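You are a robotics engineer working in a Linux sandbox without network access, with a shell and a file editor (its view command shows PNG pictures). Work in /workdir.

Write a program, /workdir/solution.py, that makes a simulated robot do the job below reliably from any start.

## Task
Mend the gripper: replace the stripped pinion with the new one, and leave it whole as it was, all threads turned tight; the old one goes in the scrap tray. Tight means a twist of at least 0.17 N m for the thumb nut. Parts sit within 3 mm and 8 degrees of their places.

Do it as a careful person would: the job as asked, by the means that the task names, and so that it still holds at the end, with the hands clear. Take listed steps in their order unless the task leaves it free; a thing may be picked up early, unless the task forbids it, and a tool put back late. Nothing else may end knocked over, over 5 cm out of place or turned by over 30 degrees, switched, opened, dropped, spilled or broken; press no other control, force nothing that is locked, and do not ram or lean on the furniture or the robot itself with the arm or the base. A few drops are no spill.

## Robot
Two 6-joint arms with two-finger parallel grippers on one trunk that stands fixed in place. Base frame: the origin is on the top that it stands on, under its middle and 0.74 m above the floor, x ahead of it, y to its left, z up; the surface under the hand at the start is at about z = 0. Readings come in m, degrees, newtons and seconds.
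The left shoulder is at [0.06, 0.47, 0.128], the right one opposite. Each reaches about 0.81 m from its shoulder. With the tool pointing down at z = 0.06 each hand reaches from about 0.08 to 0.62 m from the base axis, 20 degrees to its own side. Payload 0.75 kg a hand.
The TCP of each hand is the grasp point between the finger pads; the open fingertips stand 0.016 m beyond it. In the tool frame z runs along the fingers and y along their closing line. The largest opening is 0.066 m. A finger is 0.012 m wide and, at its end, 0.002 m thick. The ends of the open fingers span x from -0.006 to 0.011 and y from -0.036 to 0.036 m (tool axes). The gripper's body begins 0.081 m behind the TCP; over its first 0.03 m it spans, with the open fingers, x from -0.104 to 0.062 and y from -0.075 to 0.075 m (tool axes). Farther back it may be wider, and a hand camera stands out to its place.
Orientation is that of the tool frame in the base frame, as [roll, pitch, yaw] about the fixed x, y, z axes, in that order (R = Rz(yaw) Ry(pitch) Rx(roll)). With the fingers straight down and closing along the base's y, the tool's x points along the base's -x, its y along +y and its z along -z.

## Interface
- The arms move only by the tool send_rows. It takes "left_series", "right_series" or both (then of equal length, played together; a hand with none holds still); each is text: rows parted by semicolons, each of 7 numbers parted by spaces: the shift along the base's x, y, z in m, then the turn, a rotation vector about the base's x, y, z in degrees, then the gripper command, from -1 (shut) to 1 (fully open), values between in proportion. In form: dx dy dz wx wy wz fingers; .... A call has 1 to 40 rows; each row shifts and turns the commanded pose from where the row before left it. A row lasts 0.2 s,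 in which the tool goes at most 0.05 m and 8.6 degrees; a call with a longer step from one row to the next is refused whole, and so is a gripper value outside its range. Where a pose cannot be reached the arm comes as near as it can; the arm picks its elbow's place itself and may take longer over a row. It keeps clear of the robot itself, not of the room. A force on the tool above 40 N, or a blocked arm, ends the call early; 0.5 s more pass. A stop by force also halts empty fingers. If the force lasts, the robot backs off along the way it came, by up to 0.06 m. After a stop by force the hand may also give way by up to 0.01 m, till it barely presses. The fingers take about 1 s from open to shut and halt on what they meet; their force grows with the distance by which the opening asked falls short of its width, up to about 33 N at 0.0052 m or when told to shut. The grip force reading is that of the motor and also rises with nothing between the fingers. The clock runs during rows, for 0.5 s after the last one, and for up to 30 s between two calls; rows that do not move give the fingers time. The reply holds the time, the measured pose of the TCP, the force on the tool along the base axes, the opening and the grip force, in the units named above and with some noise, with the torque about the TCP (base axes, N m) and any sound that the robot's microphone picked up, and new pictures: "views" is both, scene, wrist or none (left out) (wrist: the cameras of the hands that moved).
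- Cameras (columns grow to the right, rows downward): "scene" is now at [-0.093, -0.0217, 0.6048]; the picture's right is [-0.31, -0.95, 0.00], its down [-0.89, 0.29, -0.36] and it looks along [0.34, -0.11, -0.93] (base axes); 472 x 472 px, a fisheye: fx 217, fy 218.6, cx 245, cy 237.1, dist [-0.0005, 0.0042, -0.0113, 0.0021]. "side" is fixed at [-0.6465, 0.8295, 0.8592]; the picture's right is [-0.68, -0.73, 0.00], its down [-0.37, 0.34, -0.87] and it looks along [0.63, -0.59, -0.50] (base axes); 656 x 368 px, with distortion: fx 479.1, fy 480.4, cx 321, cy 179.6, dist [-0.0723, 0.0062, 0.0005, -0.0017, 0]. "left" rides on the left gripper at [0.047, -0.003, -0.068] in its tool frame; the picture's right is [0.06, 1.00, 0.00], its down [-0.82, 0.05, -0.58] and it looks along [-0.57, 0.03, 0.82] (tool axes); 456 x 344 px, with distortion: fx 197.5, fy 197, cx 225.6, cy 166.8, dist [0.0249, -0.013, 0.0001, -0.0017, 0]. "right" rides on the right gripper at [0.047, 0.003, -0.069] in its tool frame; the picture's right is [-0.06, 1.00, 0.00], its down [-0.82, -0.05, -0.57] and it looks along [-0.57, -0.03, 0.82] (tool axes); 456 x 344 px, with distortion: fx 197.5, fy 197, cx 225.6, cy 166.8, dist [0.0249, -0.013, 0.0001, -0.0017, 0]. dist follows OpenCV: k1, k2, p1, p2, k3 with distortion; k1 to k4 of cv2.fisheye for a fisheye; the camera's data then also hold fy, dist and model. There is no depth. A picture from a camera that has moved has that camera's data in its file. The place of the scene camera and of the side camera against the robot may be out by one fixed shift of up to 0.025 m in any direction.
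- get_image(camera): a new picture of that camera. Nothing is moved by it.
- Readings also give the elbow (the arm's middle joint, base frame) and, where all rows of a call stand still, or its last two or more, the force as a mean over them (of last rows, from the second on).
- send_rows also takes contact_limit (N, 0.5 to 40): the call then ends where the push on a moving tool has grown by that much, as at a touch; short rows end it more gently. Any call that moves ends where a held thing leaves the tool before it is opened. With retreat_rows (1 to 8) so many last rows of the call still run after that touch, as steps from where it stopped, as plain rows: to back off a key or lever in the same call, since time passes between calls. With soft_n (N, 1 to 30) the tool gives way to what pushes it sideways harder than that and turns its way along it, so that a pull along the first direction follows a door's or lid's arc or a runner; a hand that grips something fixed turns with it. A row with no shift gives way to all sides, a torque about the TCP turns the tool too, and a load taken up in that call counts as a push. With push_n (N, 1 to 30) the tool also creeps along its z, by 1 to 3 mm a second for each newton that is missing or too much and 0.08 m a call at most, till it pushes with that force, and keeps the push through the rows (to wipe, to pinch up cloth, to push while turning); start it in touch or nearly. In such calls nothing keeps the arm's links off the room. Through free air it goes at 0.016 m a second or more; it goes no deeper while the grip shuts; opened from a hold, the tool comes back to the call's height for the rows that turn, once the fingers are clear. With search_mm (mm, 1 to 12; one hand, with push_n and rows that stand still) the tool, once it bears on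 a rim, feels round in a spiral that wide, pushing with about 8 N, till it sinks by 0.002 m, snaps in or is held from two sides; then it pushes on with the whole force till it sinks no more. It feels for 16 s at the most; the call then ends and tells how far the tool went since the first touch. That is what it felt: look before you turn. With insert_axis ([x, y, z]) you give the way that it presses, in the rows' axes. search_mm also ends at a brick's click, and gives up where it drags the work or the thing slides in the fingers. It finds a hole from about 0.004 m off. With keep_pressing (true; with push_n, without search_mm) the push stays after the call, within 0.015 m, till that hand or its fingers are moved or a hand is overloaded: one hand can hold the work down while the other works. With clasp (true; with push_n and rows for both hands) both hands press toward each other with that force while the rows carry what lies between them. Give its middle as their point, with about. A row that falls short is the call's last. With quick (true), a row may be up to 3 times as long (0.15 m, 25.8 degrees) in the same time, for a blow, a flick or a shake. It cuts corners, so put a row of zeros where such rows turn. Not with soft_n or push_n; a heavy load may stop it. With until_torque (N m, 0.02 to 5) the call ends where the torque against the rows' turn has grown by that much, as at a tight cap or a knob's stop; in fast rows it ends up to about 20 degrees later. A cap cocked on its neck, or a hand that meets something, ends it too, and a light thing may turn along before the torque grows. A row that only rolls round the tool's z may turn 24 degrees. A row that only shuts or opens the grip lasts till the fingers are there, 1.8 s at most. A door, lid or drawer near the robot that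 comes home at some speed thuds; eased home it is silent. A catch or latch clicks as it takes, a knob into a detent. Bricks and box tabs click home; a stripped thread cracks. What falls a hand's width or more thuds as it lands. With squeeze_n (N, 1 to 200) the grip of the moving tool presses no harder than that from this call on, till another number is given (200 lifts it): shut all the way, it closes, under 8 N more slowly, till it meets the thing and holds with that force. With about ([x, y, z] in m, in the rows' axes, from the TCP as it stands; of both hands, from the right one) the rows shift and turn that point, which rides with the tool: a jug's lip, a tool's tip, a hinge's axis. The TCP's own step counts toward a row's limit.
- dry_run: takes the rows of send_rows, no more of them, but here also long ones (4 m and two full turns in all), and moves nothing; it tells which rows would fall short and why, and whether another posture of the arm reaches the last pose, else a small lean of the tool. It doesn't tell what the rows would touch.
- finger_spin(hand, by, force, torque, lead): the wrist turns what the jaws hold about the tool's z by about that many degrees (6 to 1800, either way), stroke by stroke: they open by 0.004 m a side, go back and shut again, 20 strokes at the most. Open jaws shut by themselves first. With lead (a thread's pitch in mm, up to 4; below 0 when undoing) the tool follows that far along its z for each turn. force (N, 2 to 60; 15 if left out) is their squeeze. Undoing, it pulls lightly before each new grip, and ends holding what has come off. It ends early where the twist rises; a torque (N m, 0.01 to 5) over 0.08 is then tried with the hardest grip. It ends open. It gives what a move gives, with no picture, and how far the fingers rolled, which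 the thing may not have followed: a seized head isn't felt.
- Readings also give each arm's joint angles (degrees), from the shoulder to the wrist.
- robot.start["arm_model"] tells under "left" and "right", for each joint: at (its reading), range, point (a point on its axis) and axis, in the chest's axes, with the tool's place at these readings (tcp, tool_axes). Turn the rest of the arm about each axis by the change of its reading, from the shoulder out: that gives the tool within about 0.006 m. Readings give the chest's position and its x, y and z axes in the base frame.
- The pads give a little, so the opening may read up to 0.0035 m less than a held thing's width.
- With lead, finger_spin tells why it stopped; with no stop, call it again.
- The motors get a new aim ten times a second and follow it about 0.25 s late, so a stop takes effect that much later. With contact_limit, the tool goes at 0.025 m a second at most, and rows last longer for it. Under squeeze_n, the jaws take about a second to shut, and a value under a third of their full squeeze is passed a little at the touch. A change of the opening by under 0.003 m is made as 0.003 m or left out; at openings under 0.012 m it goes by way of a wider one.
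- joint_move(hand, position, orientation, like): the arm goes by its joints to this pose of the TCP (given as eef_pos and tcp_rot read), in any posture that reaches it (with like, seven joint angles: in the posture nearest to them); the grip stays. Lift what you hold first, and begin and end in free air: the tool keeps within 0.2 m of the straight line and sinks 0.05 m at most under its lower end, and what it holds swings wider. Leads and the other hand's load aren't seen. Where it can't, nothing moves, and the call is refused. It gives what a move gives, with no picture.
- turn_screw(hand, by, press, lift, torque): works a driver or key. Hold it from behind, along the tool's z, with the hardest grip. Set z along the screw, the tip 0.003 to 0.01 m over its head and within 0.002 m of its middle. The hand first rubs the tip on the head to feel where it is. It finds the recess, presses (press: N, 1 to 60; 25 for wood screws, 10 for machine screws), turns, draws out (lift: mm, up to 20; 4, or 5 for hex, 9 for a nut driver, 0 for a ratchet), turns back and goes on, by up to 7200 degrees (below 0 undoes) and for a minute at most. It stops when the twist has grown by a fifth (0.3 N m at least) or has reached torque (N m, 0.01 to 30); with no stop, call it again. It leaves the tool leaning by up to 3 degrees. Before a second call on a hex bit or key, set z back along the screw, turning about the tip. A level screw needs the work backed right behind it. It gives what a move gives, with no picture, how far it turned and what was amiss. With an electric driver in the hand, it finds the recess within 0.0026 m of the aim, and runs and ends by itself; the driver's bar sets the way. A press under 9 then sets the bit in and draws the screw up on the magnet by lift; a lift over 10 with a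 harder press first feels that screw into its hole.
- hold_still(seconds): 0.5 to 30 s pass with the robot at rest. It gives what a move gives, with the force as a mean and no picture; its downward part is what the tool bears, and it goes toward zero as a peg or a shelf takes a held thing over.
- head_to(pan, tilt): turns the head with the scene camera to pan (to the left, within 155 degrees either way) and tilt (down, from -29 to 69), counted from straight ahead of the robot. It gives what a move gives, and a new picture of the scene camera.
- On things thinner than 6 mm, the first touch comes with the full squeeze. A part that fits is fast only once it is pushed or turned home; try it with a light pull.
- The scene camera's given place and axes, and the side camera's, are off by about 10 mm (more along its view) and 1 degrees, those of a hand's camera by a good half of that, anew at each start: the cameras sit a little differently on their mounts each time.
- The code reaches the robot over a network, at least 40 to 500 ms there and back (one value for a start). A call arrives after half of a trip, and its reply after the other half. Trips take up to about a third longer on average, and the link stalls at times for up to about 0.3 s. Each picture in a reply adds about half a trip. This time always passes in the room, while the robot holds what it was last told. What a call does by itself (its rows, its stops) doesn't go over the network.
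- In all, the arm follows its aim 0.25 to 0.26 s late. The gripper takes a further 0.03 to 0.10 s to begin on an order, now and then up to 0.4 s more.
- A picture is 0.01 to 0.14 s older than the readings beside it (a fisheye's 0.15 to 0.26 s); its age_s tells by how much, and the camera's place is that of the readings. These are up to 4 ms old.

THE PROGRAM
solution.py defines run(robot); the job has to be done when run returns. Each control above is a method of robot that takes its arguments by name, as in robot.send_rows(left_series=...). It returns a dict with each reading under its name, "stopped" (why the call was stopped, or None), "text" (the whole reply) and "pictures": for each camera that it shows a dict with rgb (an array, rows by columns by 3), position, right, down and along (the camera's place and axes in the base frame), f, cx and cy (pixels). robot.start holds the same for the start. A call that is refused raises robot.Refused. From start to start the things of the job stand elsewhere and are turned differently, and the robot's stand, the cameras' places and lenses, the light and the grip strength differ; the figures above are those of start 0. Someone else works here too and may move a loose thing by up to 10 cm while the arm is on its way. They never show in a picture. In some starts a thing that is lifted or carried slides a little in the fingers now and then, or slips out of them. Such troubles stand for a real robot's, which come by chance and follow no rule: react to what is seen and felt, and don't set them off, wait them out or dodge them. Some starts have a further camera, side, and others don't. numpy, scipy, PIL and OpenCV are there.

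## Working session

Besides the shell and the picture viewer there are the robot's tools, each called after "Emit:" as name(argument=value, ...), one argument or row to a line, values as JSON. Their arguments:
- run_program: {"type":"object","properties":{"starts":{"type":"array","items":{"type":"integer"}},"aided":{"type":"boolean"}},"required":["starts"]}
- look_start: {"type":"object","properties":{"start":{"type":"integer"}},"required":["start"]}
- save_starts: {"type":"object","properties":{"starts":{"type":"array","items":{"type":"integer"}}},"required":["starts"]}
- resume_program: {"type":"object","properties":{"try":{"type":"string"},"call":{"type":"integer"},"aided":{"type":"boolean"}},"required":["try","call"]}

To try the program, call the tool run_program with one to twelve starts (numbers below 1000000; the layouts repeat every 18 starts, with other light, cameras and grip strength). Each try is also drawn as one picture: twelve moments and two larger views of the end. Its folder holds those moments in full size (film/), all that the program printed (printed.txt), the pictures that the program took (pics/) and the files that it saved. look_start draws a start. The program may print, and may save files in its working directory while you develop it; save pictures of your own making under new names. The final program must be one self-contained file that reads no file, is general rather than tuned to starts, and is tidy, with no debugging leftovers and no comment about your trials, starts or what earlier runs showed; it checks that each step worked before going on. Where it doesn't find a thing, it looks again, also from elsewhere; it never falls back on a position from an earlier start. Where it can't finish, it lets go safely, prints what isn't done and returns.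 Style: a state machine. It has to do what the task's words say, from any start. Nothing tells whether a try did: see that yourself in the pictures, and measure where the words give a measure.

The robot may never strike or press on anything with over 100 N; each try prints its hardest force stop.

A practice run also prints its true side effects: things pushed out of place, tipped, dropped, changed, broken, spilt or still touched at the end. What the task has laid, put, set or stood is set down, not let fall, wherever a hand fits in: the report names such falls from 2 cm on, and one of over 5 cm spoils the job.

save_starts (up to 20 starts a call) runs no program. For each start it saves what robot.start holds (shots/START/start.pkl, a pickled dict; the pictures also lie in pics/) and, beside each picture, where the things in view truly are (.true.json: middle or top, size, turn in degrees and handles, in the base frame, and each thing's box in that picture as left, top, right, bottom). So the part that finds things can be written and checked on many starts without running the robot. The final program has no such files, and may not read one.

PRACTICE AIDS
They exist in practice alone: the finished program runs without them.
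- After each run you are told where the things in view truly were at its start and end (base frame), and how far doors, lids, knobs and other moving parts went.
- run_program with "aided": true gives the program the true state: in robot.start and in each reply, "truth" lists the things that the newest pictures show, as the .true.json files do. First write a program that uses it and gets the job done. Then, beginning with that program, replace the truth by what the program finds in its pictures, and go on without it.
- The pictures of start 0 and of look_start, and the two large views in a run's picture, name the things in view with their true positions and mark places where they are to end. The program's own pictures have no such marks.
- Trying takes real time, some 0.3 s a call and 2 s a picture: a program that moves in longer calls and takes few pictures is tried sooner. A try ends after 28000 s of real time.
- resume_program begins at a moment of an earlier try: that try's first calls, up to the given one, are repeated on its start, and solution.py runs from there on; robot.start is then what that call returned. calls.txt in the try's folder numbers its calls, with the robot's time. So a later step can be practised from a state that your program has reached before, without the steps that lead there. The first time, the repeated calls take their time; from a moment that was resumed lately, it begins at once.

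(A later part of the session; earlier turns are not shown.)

```bash
cd /workdir; ls; wc -l src/*.py; cat src/30_hand.py
```

```text
__pycache__
dev
pics
runs
shots
solution.py
src
start0
  263 src/10_vision.py
  155 src/20_models.py
   61 src/25_map.py
  251 src/30_hand.py
  143 src/40_bench.py
  200 src/50_eyes.py
  496 src/60_job.py
 1569 total


# ---------------------------------------------------------------- one arm

DOWN = rot(180 * Y)                                     # fingers down, closing along y, camera on the near side
JOINTS = [0, 1, 3, 4, 5, 6]                             # the third joint in the readings doesn't turn
PLAY = np.array([0.13, 1.1, 0.3, 0.2, 0.2, 0.2])        # degrees by which each joint trails its aim
RUN_UP = np.array([0.35, -0.8, -0.7, 0.9, 0.9, 0.8])    # back-off that frees every joint and lifts the tool
WRIST_BACK = 200.0                                      # from the TCP to the wrist
WRIST_REACH = 597.0                                     # from the shoulder to the wrist, elbow still bent
NEAREST = 170.0                                         # from the shoulder's upright axis to the TCP
ROLL = 166.0                                            # how far the wrist may roll either way


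class Trouble(Exception):
    """A step didn't work out."""


def between(a, b, share):
    return pose(a[:3, 3] + share * (b[:3, 3] - a[:3, 3]), rot(share * turn_of(b @ inv(a))) @ a[:3, :3])


def difference(a, b):
    """Shift and turn from pose a to pose b."""
    return np.r_[b[:3, 3] - a[:3, 3], turn_of(b @ inv(a))]


def shifted(matrix, shift):
    return pose(matrix[:3, 3] + shift, matrix[:3, :3])


class Hand:
    """An arm with its gripper and camera. Poses are true ones: the readings, corrected by what the camera saw."""

    def __init__(self, robot, side):
        self.robot, self.side = robot, side
        model, chest = robot.start["arm_model"][side], np.array(robot.start["chest position"])
        self.home = np.array(model["at"])[JOINTS]
        self.limits = np.array([*np.array(model["range"])[JOINTS[:5]], (-720, 720)])
        self.pivots = 1000 * (np.array(model["point"])[JOINTS] + chest)
        self.axes = unit(np.array(model["axis"])[JOINTS])
        self.home_pose = pose(1000 * (model["tcp"] + chest),
                              Rotation.from_matrix(np.array(model["tool_axes"]).T).as_matrix())
        self.shoulder = self.pivots[1]
        self.roll_sense = np.sign(self.axes[5] @ self.home_pose[:3, 2])
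        self.error = np.eye(4)      # shift and turn from the reading to the true pose
        self.lead = np.zeros(6)     # how far each joint's aim lies ahead of the joint, for its friction
        self.bias = np.zeros(6)     # and how much farther, for the weight that it bears
        self.grip = 1.0
        self.take(robot.start)
        self.aim = self.reading     # the pose that the arm was last told
        self.mount = inv(self.reading) @ View(self.picture()).given

    def take(self, reply):
        self.reply = reply
        self.stopped = reply["stopped"]
        self.gap = 1000 * reply[self.side + "_finger_gap"]
        self.reading = pose(1000 * np.array(reply[self.side + "_eef_pos"]),
                            Rotation.from_euler("xyz", reply[self.side + "_tcp_rot"], degrees=True).as_matrix())
        self.joints = self.solve(self.reading, np.array(reply[self.side + "_joint angles"])[JOINTS])

    @property
    def tool(self):
        return pose(self.reading[:3, 3] + self.error[:3, 3], self.error[:3, :3] @ self.reading[:3, :3])

    @property
    def camera(self):
        return self.tool @ self.mount

    def as_read(self, target):
        return pose(target[:3, 3] - self.error[:3, 3], self.error[:3, :3].T @ target[:3, :3])

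    def correct(self, true_tool):
        change = difference(self.reading, true_tool)
        self.error = pose(change[:3], rot(change[3:]))

    def forward(self, joints):
        """The tool's pose at these joint angles, and its Jacobian."""
        chain, axes, pivots = np.eye(4), [], []
        for turn, axis, pivot in zip(rot(self.axes * (joints - self.home)[:, None]), self.axes, self.pivots):
            axes.append(chain[:3, :3] @ axis)
            pivots.append(apply(chain, pivot))
            chain = chain @ pose(pivot - turn @ pivot, turn)
        tool, axes = chain @ self.home_pose, np.array(axes)
        return tool, np.vstack([np.radians(np.cross(axes, tool[:3, 3] - pivots)).T, axes.T])

    def solve(self, target, joints):
        for _ in range(12):
            tool, jacobian = self.forward(joints)
            miss = difference(tool, target)
            if abs(miss).max() < 0.01:
                break
            step = np.linalg.solve(jacobian.T @ jacobian + 1e-4 * np.eye(6), jacobian.T @ miss)
            joints = np.clip(joints + step / max(1.0, abs(step).max() / 15), *self.limits.T)
        return joints

    def stretch(self, target):
        """By how much the wrist would lie beyond the arm's reach."""
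        return np.linalg.norm(apply(self.as_read(target), -WRIST_BACK * Z) - self.shoulder) - WRIST_REACH

    def leaned(self, target):
        """The pose, leaning back towards the shoulder as far as the reach demands."""
        axis = unit(np.cross(target[:3, 3] - self.shoulder, Z))
        for angle in range(0, 46, 2):
            leaning = pose(target[:3, 3], rot(angle * axis) @ target[:3, :3])
            if self.stretch(leaning) < 0:
                break
        return leaning

    def path_to(self, target, pace):
        """Joint angles along the straight way to the pose; the wrist rolls the way that its range allows."""
        begin = self.tool
        twist = np.degrees(np.arctan2(*(inv(begin) @ target)[1::-1, 0]))
        untwisted = target @ pose(axes=rot(-twist * Z))
        roll = self.solve(self.as_read(self.leaned(untwisted)), self.joints)[5] + self.roll_sense * twist
        twist -= self.roll_sense * 360 * np.round(roll / 360)
        change = difference(begin, untwisted)
        turn = np.hypot(np.linalg.norm(change[3:]), twist)
        count = 2 + int(max(np.linalg.norm(change[:3]) / pace, turn / max(6, pace / 4)))
        path, joints = [], self.joints
        for share in np.arange(1, count + 1) / count:
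            on_way = between(begin, untwisted, share) @ pose(axes=rot(share * twist * Z))
            joints = self.solve(self.as_read(self.leaned(on_way)), joints)
            path.append(joints)

    def reaches(self, target):
        if self.stretch(target) > 0 or np.linalg.norm((target[:3, 3] - self.shoulder)[:2]) < NEAREST:
            return False
        goal = self.path_to(target, 200)[-1]
        return abs(goal[5]) < ROLL and abs(difference(self.forward(goal)[0], self.as_read(target))).max() < 0.5

    def sync(self):
        """In free air: set the arm's aim to where the arm is, so that it is known exactly."""
        reply, self.aim, self.lead, self.bias = self.reply, self.reading, np.zeros(6), np.zeros(6)
        self.take(self.robot.joint_move(hand=self.side, position=reply[self.side + "_eef_pos"],
                                        orientation=reply[self.side + "_tcp_rot"],
                                        like=reply[self.side + "_joint angles"]))

    def send(self, steps):
        """Rows of shifts (mm) and turns."""
        text = "; ".join(" ".join(f"{v:.6f}" for v in (*(step[:3] / 1000), *step[3:], self.grip)) for step in steps)
        self.take(self.robot.send_rows(**{self.side + "_series": text}))
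        for step in steps:
            self.aim = pose(self.aim[:3, 3] + step[:3], rot(step[3:]) @ self.aim[:3, :3])
        if self.stopped or "out of reach" in self.reply["text"]:
            self.aim, self.lead, self.bias = self.reading, np.zeros(6), np.zeros(6)
        if self.stopped:
            raise Trouble(f"the {self.side} arm was stopped: {self.stopped}")

    def follow(self, path, free=True, start=None):
        """Go through these joint angles with the aims leading by the joints' play.

        In free air the lead is let go at the end, lest the arm creep on, and the miss is kept for the next move.
        """
        steps, joints, aim = [], self.joints if start is None else start, self.aim
        for index, then in enumerate([*path, path[-1], path[-1], path[-1]]):
            self.lead = np.clip(self.lead + 10 * (then - joints), -PLAY, PLAY)
            if free and index == len(path) + 2:
                self.lead = 0.2 * self.lead
            joints, before, aim = then, aim, self.forward(then + self.lead + self.bias)[0]
            step = difference(before, aim)
            count = 1 + int(max(np.linalg.norm(step[:3]) / 48, np.linalg.norm(step[3:]) / 8.4))
            steps += [step / count] * count
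        for batch in np.array_split(steps, 1 + (len(steps) - 1) // 40):
            self.send(batch)
        if free:
            self.bias = self.solve(self.aim, self.joints) - self.joints - self.lead

    def move(self, target, pace=22.0):
        """Go straight to the pose through free air, by pace mm a row."""
        legs = 1 + int(np.linalg.norm(difference(self.tool, target)[:3]) / 130)
        for leg in np.array_split(self.path_to(target, pace), legs):
            self.follow(leg)

    def feel(self, shift, lag=3.5, step=3.0):
        """Shift the tool in small steps till it lags that far behind; tells how far it got."""
        begin, joints, length = self.tool, self.joints, np.linalg.norm(shift)
        count, gone = int(np.ceil(length / step)), 0.0
        for share in np.arange(1, count + 1) / count:
            before, joints = joints, self.solve(self.as_read(shifted(begin, share * shift)), joints)
            self.follow([(before + joints) / 2, joints], free=False, start=before)
            gone = difference(begin, self.tool)[:3] @ shift / length
            if share * length - gone > lag:
                break
        return gone

    def ease(self):
        """Stop pressing and twisting."""
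        self.lead = np.zeros(6)
        self.follow([self.joints], free=False)

    def settle(self, target, within=0.7, point=TIP * Z, tries=8):
        """Bring a point of the tool exactly to its place, by short run-ups from the same side."""
        for attempt in range(tries):
            miss = apply(target, point) - apply(self.tool, point)
            askew = np.linalg.norm(turn_of(target @ inv(self.tool)))
            slack = 1 + 0.1 * attempt
            if np.hypot(*miss[:2]) < within * slack and abs(miss[2]) < 2 * within * slack and askew < 1.2 * slack:
                return
            goal = self.solve(self.as_read(between(self.tool, target, 1.0 if attempt < 2 else 0.65)), self.joints)
            sway = self.forward(goal)[1][:3]
            back = RUN_UP * (1, 1, 1, -np.sign(sway[:, 0] @ sway[:, 3]), 1, 1)
            self.follow([goal + share * back for share in (1, 1, 0.8, 0.6, 0.4, 0.2, 0)])

    def roll(self, angle, pace=15.0):
        """Turn the wrist alone, anticlockwise as seen from above, and keep whatever else the arm was told."""
        before = self.lead[5]
        self.lead[5] = -np.sign(angle) * self.roll_sense * PLAY[5]
        turn = (self.roll_sense * (self.lead[5] - before) - angle) * self.aim[:3, 2]
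        count = 1 + int(abs(angle) / pace)
        self.send([np.r_[0, 0, 0, turn / count]] * count + [np.zeros(6)] * 4)

    def twist(self):
        """The torque against a clockwise roll, with the wrist's own friction."""
        return -np.array(self.reply[self.side + "_wrist_torque"]) @ self.reading[:3, 2]

    def open_to(self, gap):
        self.grip = float(np.clip(gap / 33 - 1, -1, 1))
        self.send([np.zeros(6)] * 3)

    def shut(self):
        self.grip = -1.0
        self.send([np.zeros(6)] * 4)

    def picture(self):
        return self.robot.get_image(camera=self.side)["pictures"][self.side]

    def look(self):
        return View(self.picture())

    def screens(self):
        return [(fingers_bulk(self.gap), inv(self.mount), 1.0)]

    def find_mount(self, view):
        """Learn from a picture of the open fingers where the camera sits; tells whether they were seen."""
        fingers = fingers_shape(self.gap)
        keep = np.flatnonzero(view.inside(view.project(fingers.contour(inv(self.mount))[0]), 10))[::2]

        def contrast(shift):
            _, pixels, normals = outline(view, fingers, inv(shifted(self.mount, shift)), keep)
            step = np.linalg.norm(view.colours(pixels + 1.8 * normals) - view.colours(pixels - 1.8 * normals), axis=1)
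            return np.mean(np.minimum(step, 50) * view.inside(pixels))

        best = max(((x, y, z) for x in np.arange(-12, 15, 1.5) for y in np.arange(-12, 13, 1.5)
                    for z in np.arange(-14, 15, 2.0)), key=contrast)
        fit = fit_shape(view, fingers, inv(self.mount), np.eye(4), (0.4, 0.4, 0.4, 6, 6, 6),
                        start=inv(shifted(self.mount, best)))
        if fit.support > 0.75:
            self.mount = inv(fit.pose)
        return fit.support > 0.75
```

```bash
cd /workdir; cat src/60_job.py
```

```text
# ---------------------------------------------------------------- the job

TRANSIT = 205.0         # height of the TCP at which hand and load pass over the fixture
TIGHT = 0.23            # N m that a nut must resist, twice running, to count as tight
THREAD = 6.4            # height over its seat at which a nut meets the thread
PATIENCE = 8            # setbacks that one step may have
YAWS = np.arange(-180, 180, 10)
TO_BE = {"loose": "taken off", "tray": "put in the scrap tray", "seat": "fitted"}


def at_height(matrix, height):
    return shifted(matrix, (height - matrix[2, 3]) * Z)


def distance(a, b):
    """Between two poses, along the table."""
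    return np.linalg.norm(a[:2, 3] - b[:2, 3])


class Job:
    """The state machine. Each state is a method that does one step and returns the next state."""

    def __init__(self, robot):
        self.robot, self.bench = robot, Bench()
        self.eyes = Eyes(robot, self.bench)
        self.hands = [Hand(robot, side) for side in ("right", "left")]
        self.hand = None        # the hand at work; the other one keeps out of its way
        bench = self.bench
        self.plan = [*[(part, "loose") for part in (*bench.nuts, bench.plate, bench.bush)], (bench.old, "tray"),
                     *[(part, "seat") for part in (bench.new, bench.bush, bench.plate, *bench.nuts)]]
        self.setbacks = 0       # troubles in the present step
        self.surveyed = False
        self.friction = 0.1     # N m that the wrist reads while a nut runs freely

    @property
    def part(self):
        return self.plan[0][0]

    @property
    def goal(self):
        return self.plan[0][1]

    def run(self):
        state = self.survey
        while state:
            try:
                state = state()
            except (Trouble, self.robot.Refused) as trouble:
                print(f"{state.__name__}: {trouble}")
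                self.setbacks += 1
                if state in (self.give_up, self.finish):
                    state = None
                else:
                    state = self.recover if self.setbacks <= PATIENCE else self.give_up
        for part, goal in self.plan:
            print(f"Not done: the {part.name} is still to be {TO_BE[goal]}.")

    # ------------------------------------------------------------ moving about

    def rest(self, hand):
        if hand.tool[2, 3] < TRANSIT - 10:
            hand.move(at_height(hand.tool, TRANSIT), 15)
        hand.move(pose((250, np.sign(hand.shoulder[1]) * 430, 280), DOWN), 28)

    def travel(self, hand, goal):
        """Up, across and down, once the other hand has made way."""
        if self.hand not in (None, hand):
            self.rest(self.hand)
        self.hand = hand
        if distance(hand.tool, goal) > 20 or np.linalg.norm(difference(hand.tool, goal)[3:]) > 12:
            if hand.tool[2, 3] < TRANSIT - 10:
                hand.move(at_height(hand.tool, TRANSIT), 15)
            hand.move(at_height(goal, max(TRANSIT, goal[2, 3])), 24)
        if abs(hand.tool[2, 3] - goal[2, 3]) > 10 or distance(hand.tool, goal) > 3:
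            hand.move(goal, 15)

    def nearest_hand(self, place):
        return min(self.hands, key=lambda hand: np.linalg.norm(hand.shoulder[:2] - place[:2]) - 70 * (hand is self.hand))

    def look(self):
        """A picture by the working hand, whose pose is put right by it if the fixture is near."""
        view = self.hand.look()
        if distance(self.hand.tool, self.bench.fixture) < 170:
            self.eyes.track(self.hand, view)
        return view

    def look_at_fixture(self):
        view = self.hand.look()
        if not self.eyes.track(self.hand, view, far_off=True):
            raise Trouble("the fixture isn't seen")
        return view

    def best(self, hand, tools, costs, gap, part):
        """The index of the cheapest pose that the hand can take, and its cost; None if there is none."""
        costs = costs + self.bench.crowding(tools, gap, part)
        costs += [abs(heading(tool @ pose(axes=DOWN))) / 30 + 0.1 * tilt(tool, -Z) for tool in tools]
        for index in np.argsort(costs):
            if np.isfinite(costs[index]) and hand.reaches(tools[index]):
                return index, costs[index]
        return None, np.inf

    # ------------------------------------------------------------ states: getting to know the bench

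    def survey(self):
        for hand in self.hands:
            hand.sync()
            self.rest(hand)
            hand.open_to(66)
            if not hand.find_mount(hand.look()):
                raise Trouble(f"the {hand.side} fingers aren't seen")
        if not self.eyes.look_round(self.eyes.find_fixture):
            raise Trouble("the fixture isn't seen")
        return self.register

    def register(self):
        self.travel(self.hands[0], self.bench.fixture @ pose((-25, 0, TRANSIT + 5), DOWN))
        self.look_at_fixture()
        self.eyes.anchor(self.hand)
        for find, name in ((self.eyes.find_leaflet, "leaflet"), (self.eyes.find_tray, "scrap tray")):
            if not find():
                self.rest(self.hand)
                if not self.eyes.look_round(find):
                    print(f"The {name} isn't seen so far.")
        self.search(self.bench.new)
        self.surveyed, self.setbacks = True, 0
        return self.choose

    def search(self, part):
        """Find a loose part: where it last was, where the overview hints, in the fixture's shadow, then all over."""
        last = None if part.pose is None else part.middle[:2]
        for place in self.places_to_look(part, last):
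            hand = self.nearest_hand(place)
            vantage = pose((place[0] + 5, place[1], TRANSIT - 25), DOWN)
            if hand.stretch(vantage) > 120 or self.bench.crowding([vantage], 66)[0] > 25:
                continue
            self.travel(hand, vantage)
            hand.open_to(66)
            view = self.look()
            if (part.where == "loose" and self.eyes.see_again(hand, view, part, 24)) or self.eyes.spot(hand, view, part):
                return
        raise Trouble(f"the {part.name} isn't found")

    def places_to_look(self, part, last):
        if last is not None:
            yield last
            self.eyes.overview()
        fixture = self.bench.fixture[:2, 3]
        hints = self.eyes.hints(part)
        yield from hints[:2]
        yield fixture + (110, 40)
        yield from hints[2:]
        grid = [np.array((x, y), float) for x in (70, 180, 290, 400) for y in range(-320, 321, 160)]
        yield from sorted(grid, key=lambda place: np.linalg.norm(place - (fixture if last is None else last)))

    # ------------------------------------------------------------ states: taking a part

    def choose(self):
        if not self.plan:
            return self.finish
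        return self.take_off if self.part.where == "seat" else self.pick_up

    def step_done(self):
        self.plan.pop(0)
        self.setbacks = 0
        return self.choose

    def choose_grip(self, part, hands):
        """The hand, and its pose in the part's frame."""
        where, best = self.bench.place_of(part), (np.inf, None, None)
        yaws = YAWS - heading(where) if part.round else (0, 180)
        for leans in ((0,), (-10, 10, -20, 20, -30, 30)) if part.where == "loose" else ((0,),):
            grips = [part.grip(yaw, lean) for lean in leans for yaw in yaws]
            costs = np.repeat([0.4 * abs(lean) + 12 * bool(lean) for lean in leans], len(yaws))
            costs = costs + [0.2 * abs(tilt(where @ grip @ pose(axes=rot(90 * X))) - 90) for grip in grips]
            for hand in hands:
                index, cost = self.best(hand, [where @ grip for grip in grips], costs, part.opening, part)
                cost += 3 * (hand is not self.hand) + max(hand.stretch(where @ grips[0]) + 60, 0) / 6
                if cost < best[0]:
                    best = cost, hand, grips[index]
            if best[0] < 20:
                break
        if best[1] is None:
            raise Trouble(f"no hand can get at the {part.name}")
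        return best[1:]

    def take_off(self):
        """Grip a part that is on the fixture."""
        part = self.part
        hand, grip = self.choose_grip(part, self.hands[:1])
        goal = self.bench.place_of(part) @ grip
        self.travel(hand, at_height(goal, max(goal[2, 3] + 35, 170)))
        hand.open_to(part.opening)
        self.look_at_fixture()
        for above in (18, 0):
            hand.move(shifted(goal, above * Z), 6)
            self.look_at_fixture()
        if part in self.bench.nuts:
            return self.screw if self.goal == "seat" else self.unscrew
        hand.settle(goal)
        self.shut_on(part)
        return self.lift

    def shut_on(self, part):
        """Shut the fingers, which centre the part between them, and check that they hold it."""
        hand, where = self.hand, self.bench.place_of(part)
        hand.shut()
        if not -3.8 < hand.gap - part.width < 1.5:
            raise Trouble(f"the fingers are {hand.gap:.0f} mm apart on the {part.name}")
        hold = inv(hand.tool) @ where
        up = unit(hold[:3, 2] * (1, 0, 1))
        along = unit(np.cross(Y, up)) * np.sign(hold[:3, 0] @ np.cross(Y, up)) if not part.round else hold[:3, 0]
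        across = unit(np.cross(up, along))
        part.hold = pose(hold[:3, 3] * (1, 0, 1), np.c_[np.cross(across, up), across, up])

    def regrip_nut(self, nut, yaw):
        """Let go of a nut on its stud, swing the hand round to that heading, and take it anew."""
        hand = self.hand
        hand.ease()
        hand.open_to(nut.width + 9)
        hand.roll(yaw - self.stroke_heading())
        if not self.eyes.see_on_pin(hand, self.look_at_fixture(), nut):
            raise Trouble(f"the {nut.name} isn't on its stud")
        hand.settle(self.bench.place_of(nut) @ nut.grip(yaw - heading(self.bench.fixture)), 0.9)
        self.shut_on(nut)

    def stroke_middle(self):
        """The heading of the hand half way through a stroke: as straight as the wrist's range lets it be."""
        reach = self.hand.tool[:2, 3] - self.hand.shoulder[:2]
        azimuth = np.degrees(np.arctan2(reach[1], reach[0]))
        return np.clip(0, azimuth - 68, azimuth + 68)

    def stroke_heading(self):
        middle = self.stroke_middle()
        return middle + (heading(self.hand.tool @ pose(axes=DOWN)) - middle + 180) % 360 - 180

    def unscrew(self):
        hand, nut = self.hand, self.part
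        for _ in range(26):
            self.regrip_nut(nut, self.stroke_middle() - 90)
            hand.roll(180)
            if nut.rise > THREAD - 1.0 and hand.feel(10 * Z, lag=5.0, step=3.4) > 5.5:
                return self.lift
        raise Trouble(f"the {nut.name} doesn't come off")

    def pick_up(self):
        """Grip a loose part, looking at it anew at each stage of the way down."""
        part = self.part
        self.search(part)
        hand, grip = self.choose_grip(part, self.hands)
        self.travel(hand, shifted(part.pose @ grip, 90 * Z))
        for rise, back in ((90, 0), (25, 20), (0, 18), (0, 0)):
            if rise < 90:
                hand.open_to(part.opening)
                hand.move(shifted(part.pose @ grip @ pose(-back * Z), rise * Z), 8 if rise else 5)
            was, seen_so = part.pose, inv(hand.camera) @ part.pose
            view = self.look()
            part.pose = hand.camera @ seen_so
            if not self.eyes.see_again(hand, view, part, 24 if rise == 90 else 12) or distance(was, part.pose) > 25:
                raise Trouble(f"the {part.name} isn't where it was")
        hand.settle(part.pose @ grip, 0.9)
        self.shut_on(part)
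        return self.lift

    def lift(self):
        hand, part = self.hand, self.part
        height = part.pin_top - apply(hand.tool, part.hold[:3, 3])[2] + 6 if part.where == "seat" else 9
        part.where = "hand"
        if hand.feel(height * Z, lag=7, step=6) < height - 7:
            raise Trouble(f"the {part.name} is stuck")
        hand.move(shifted(hand.tool, 20 * Z), 6)
        return self.carry

    def carry(self):
        """Go on with the held part; one that lies badly in the fingers is put down, to be taken anew."""
        seen = self.check_hold(self.look())
        if self.goal == "tray":
            return self.scrap
        return self.fit if self.goal == "seat" and seen and tilt(self.part.hold, -Z) < 9 else self.park

    def holding(self):
        return self.part.where == "hand" and self.hand.grip < 0 and self.hand.gap > self.part.width - 4.5

    def check_hold(self, view):
        """Tells whether the picture shows how the part lies in the fingers."""
        if not self.holding():
            raise Trouble(f"the {self.part.name} has slipped out")
        return self.eyes.see_hold(self.hand, view, self.part)

    # ------------------------------------------------------------ states: putting a part down

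    def upright(self, part, place, yaws):
        """The part's pose at this place, standing, in the direction that suits the hand best; None if none does."""
        poses = [pose(place, rot(yaw * Z)) for yaw in yaws]
        index, _ = self.best(self.hand, [where @ inv(part.hold) for where in poses], 0, part.opening, part)
        return None if index is None else poses[index]

    def free_spot(self, part):
        """A pose on the bare table, near the fixture, with room for the part and the hand."""
        self.eyes.overview()
        room = self.eyes.scene_chart().free_room()
        for other in self.bench.parts:
            if other.where == "loose":
                room = np.minimum(room, np.linalg.norm(CELLS - other.middle[:2], axis=2) - other.size[0] / 2)
        from_shoulder = np.linalg.norm(CELLS - self.hand.shoulder[:2], axis=2)
        wanted = part.size[0] / 2 + 45
        cost = (np.linalg.norm(CELLS - self.bench.fixture[:2, 3], axis=2) + 25 * np.maximum(wanted - room, 0)
                + 3 * np.maximum(abs(from_shoulder - 350) - 100, 0) + 6 * np.maximum(110 - CELLS[..., 0], 0))
        cost[room < wanted - 22] = np.inf
        for _ in range(40):
            place = CELLS[np.unravel_index(cost.argmin(), cost.shape)]
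            where = self.upright(part, (*place, 0), YAWS[::3]) if np.isfinite(cost.min()) else None
            if where is not None and self.bench.crowding([where @ inv(part.hold)], part.opening, part)[0] < 4:
                return where
            cost[np.linalg.norm(CELLS - place, axis=2) < 25] = np.inf
        raise Trouble(f"there is no room for the {part.name}")

    def set_down(self, where):
        """Lower the held part till it stands, let go of it, and see it standing."""
        hand, part = self.hand, self.part
        self.travel(hand, shifted(where @ inv(part.hold), 45 * Z))
        self.check_hold(self.look())
        hand.move(shifted(where @ inv(part.hold), 14 * Z), 6)
        if hand.feel(-36 * Z) > 32:
            raise Trouble(f"nothing takes the weight of the {part.name}")
        part.pose, part.where = hand.tool @ part.hold, "loose"
        self.let_go(25)
        if not self.eyes.see_again(hand, self.look(), part):
            part.where = "lost"
            raise Trouble(f"the {part.name} isn't where it was put")

    def let_go(self, rise):
        self.hand.ease()
        self.hand.open_to(self.part.opening - 2)
        self.hand.move(shifted(self.hand.tool, rise * Z), 5)

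    def park(self):
        self.hand.move(at_height(self.hand.tool, TRANSIT), 12)
        self.set_down(self.free_spot(self.part))
        return self.step_done if self.goal == "loose" else self.choose

    def scrap(self):
        hand, part, tray = self.hand, self.part, self.bench.tray
        hand.move(at_height(hand.tool, TRANSIT), 12)
        for _ in range(4):
            if not self.eyes.look_round(self.eyes.find_tray):
                self.rest(hand)
                continue
            where = self.upright(part, apply(tray.pose, TRAY_FLOOR * Z), YAWS)
            if where is None:
                raise Trouble("the hand can't get into the scrap tray")
            self.travel(hand, shifted(where @ inv(part.hold), 80 * Z))
            if self.eyes.see_again(hand, self.look(), tray, 30):
                self.set_down(pose(apply(tray.pose, TRAY_FLOOR * Z), where[:3, :3]))
                part.where = "tray"
                return self.step_done
        raise Trouble("the scrap tray isn't seen")

    def fit(self):
        """Put the held part on its pin and lower it as far as it goes."""
        hand, part, fixture = self.hand, self.part, self.bench.fixture
        rest = THREAD if part in self.bench.nuts else 0.0
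        seat = self.upright(part, apply(fixture, part.seat[:3, 3]),
                            heading(fixture) + np.arange(part.spins) * 360 / part.spins)
        if seat is None:
            return self.park
        self.travel(hand, at_height(seat @ inv(part.hold), TRANSIT - 15))
        for offset in ((0, 0, 0), (0, 0, 0), *circle(0, 0, 0, 1.4, 5)):
            over = shifted(at_height(seat, part.pin_top + 3), offset)
            for above in (11, 0, None):
                if not self.check_hold(self.look_at_fixture()) or tilt(part.hold, -Z) > 12:
                    return self.park
                if above is not None:
                    hand.move(shifted(over, above * Z) @ inv(part.hold), 5)
            hand.settle(over @ inv(part.hold), 0.5, part.hold[:3, 3])
            self.lower(rest)
            for angle in (6, -12, 19, -26) if part.spins == TEETH else ():
                if 1.8 < part.rise < 12:
                    hand.roll(angle, 5)
                    self.lower(rest)
            if part.rise < rest + 1.8:
                part.where = "seat"
                return self.screw if rest else self.release
            hand.feel((part.pin_top + 5 - seat[2, 3] - part.rise) * Z, lag=7, step=6)
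        raise Trouble(f"the {part.name} doesn't go on")

    def lower(self, rise):
        """Lower the held part along its pin, to that height over its seat if it will go, and measure where it is."""
        hand, part = self.hand, self.part
        hand.feel((part.seat[2, 3] + rise - 8 - (hand.tool @ part.hold)[2, 3]) * Z)
        self.check_hold(self.look_at_fixture())
        part.rise = (hand.tool @ part.hold)[2, 3] - part.seat[2, 3]

    def release(self):
        hand, part = self.hand, self.part
        self.let_go(22)
        if not self.eyes.see_on_pin(hand, self.look_at_fixture(), part) or part.rise > 1.5:
            raise Trouble(f"the {part.name} isn't in its seat")
        part.rise = 0.0
        hand.move(at_height(hand.tool, TRANSIT), 10)
        return self.step_done

    def screw(self):
        """Run a nut down by half turns till it meets the plate; one that binds on the way is taken off again."""
        hand, nut = self.hand, self.part
        frictions, binds = [], 0
        for _ in range(30):
            self.regrip_nut(nut, self.stroke_middle() + 90)
            if nut.rise > THREAD - 1.4:
                hand.feel(-1.5 * Z)
            step, width = 15 if nut.rise < 1.3 else 36, hand.gap
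            for _ in range(180 // step):
                hand.roll(-step)
                frictions.append(hand.twist())
                self.friction = min(np.median(frictions), 0.1)
                if hand.twist() > self.friction + 0.09 or hand.gap < width - 0.8:
                    binds += 1
                    if nut.rise < 1.3:
                        return self.tighten
                    break
            if binds > 3:
                break
        self.setbacks += 1
        return self.unscrew if self.setbacks <= PATIENCE else self.give_up

    def tighten(self):
        """Turn the nut on by small steps, and feel the twist after each."""
        hand, nut = self.hand, self.part
        for _ in range(6):
            self.regrip_nut(nut, self.stroke_middle() + 45)
            twists, width = [0.0], hand.gap
            while len(twists) < 30 and hand.gap > width - 0.8:
                hand.roll(-3)
                twists.append(hand.twist() - self.friction)
                fingers_slip = len(twists) > 10 and min(twists[-8:]) > 0.85 * TIGHT
                if min(twists[-2:]) > TIGHT or fingers_slip:
                    return self.release
        raise Trouble(f"the {nut.name} doesn't get tight")

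    # ------------------------------------------------------------ states: setbacks and the end

    def back_off(self):
        """Rise clear of things; a part that is stuck on its pin is left there."""
        hand, part = self.hand, self.part
        hand.ease()
        if self.holding():
            on_pin = distance(hand.tool @ part.hold, self.bench.fixture @ part.seat) < 5
            if hand.tool[2, 3] < TRANSIT - 30 and hand.feel(24 * Z, lag=7, step=6) < 17 and on_pin:
                part.where, part.rise = "seat", (hand.tool @ part.hold)[2, 3] - part.seat[2, 3]
                hand.ease()
        elif part.where == "hand":
            part.where, part.pose = "lost", hand.tool @ part.hold
        if not self.holding() and hand.gap < part.width + 5:
            hand.open_to(part.opening - 2)
        if hand.tool[2, 3] < TRANSIT - 10:
            hand.move(at_height(hand.tool, TRANSIT), 6)
        hand.sync()

    def recover(self):
        """Get clear, and take up the step again from where the part has got to."""
        if self.hand is not None:
            self.back_off()
        if not self.surveyed:
            return self.survey
        return self.carry if self.holding() else self.locate

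    def locate(self):
        """Look whether the part is on its pin; if not, it counts as lost."""
        part = self.part
        if part.where == "seat" or (part.pose is not None and distance(part.pose, self.bench.fixture) < 90):
            part.where = "lost"
            self.travel(self.hand, self.bench.fixture @ pose((part.seat[0, 3], 0, TRANSIT - 25), DOWN))
            self.hand.open_to(66)
            view = self.look_at_fixture()
            if self.eyes.see_on_pin(self.hand, view, part, anywhere=True):
                part.where = "seat"
            else:
                part.pose = self.bench.fixture @ part.seat
        return self.choose

    def give_up(self):
        """Put down what is held, and get the hands clear."""
        if self.hand is not None:
            self.back_off()
            if self.holding():
                self.set_down(self.free_spot(self.part))
        return self.finish

    def finish(self):
        if self.hand is not None:
            self.rest(self.hand)


def run(robot):
    Job(robot).run()
```

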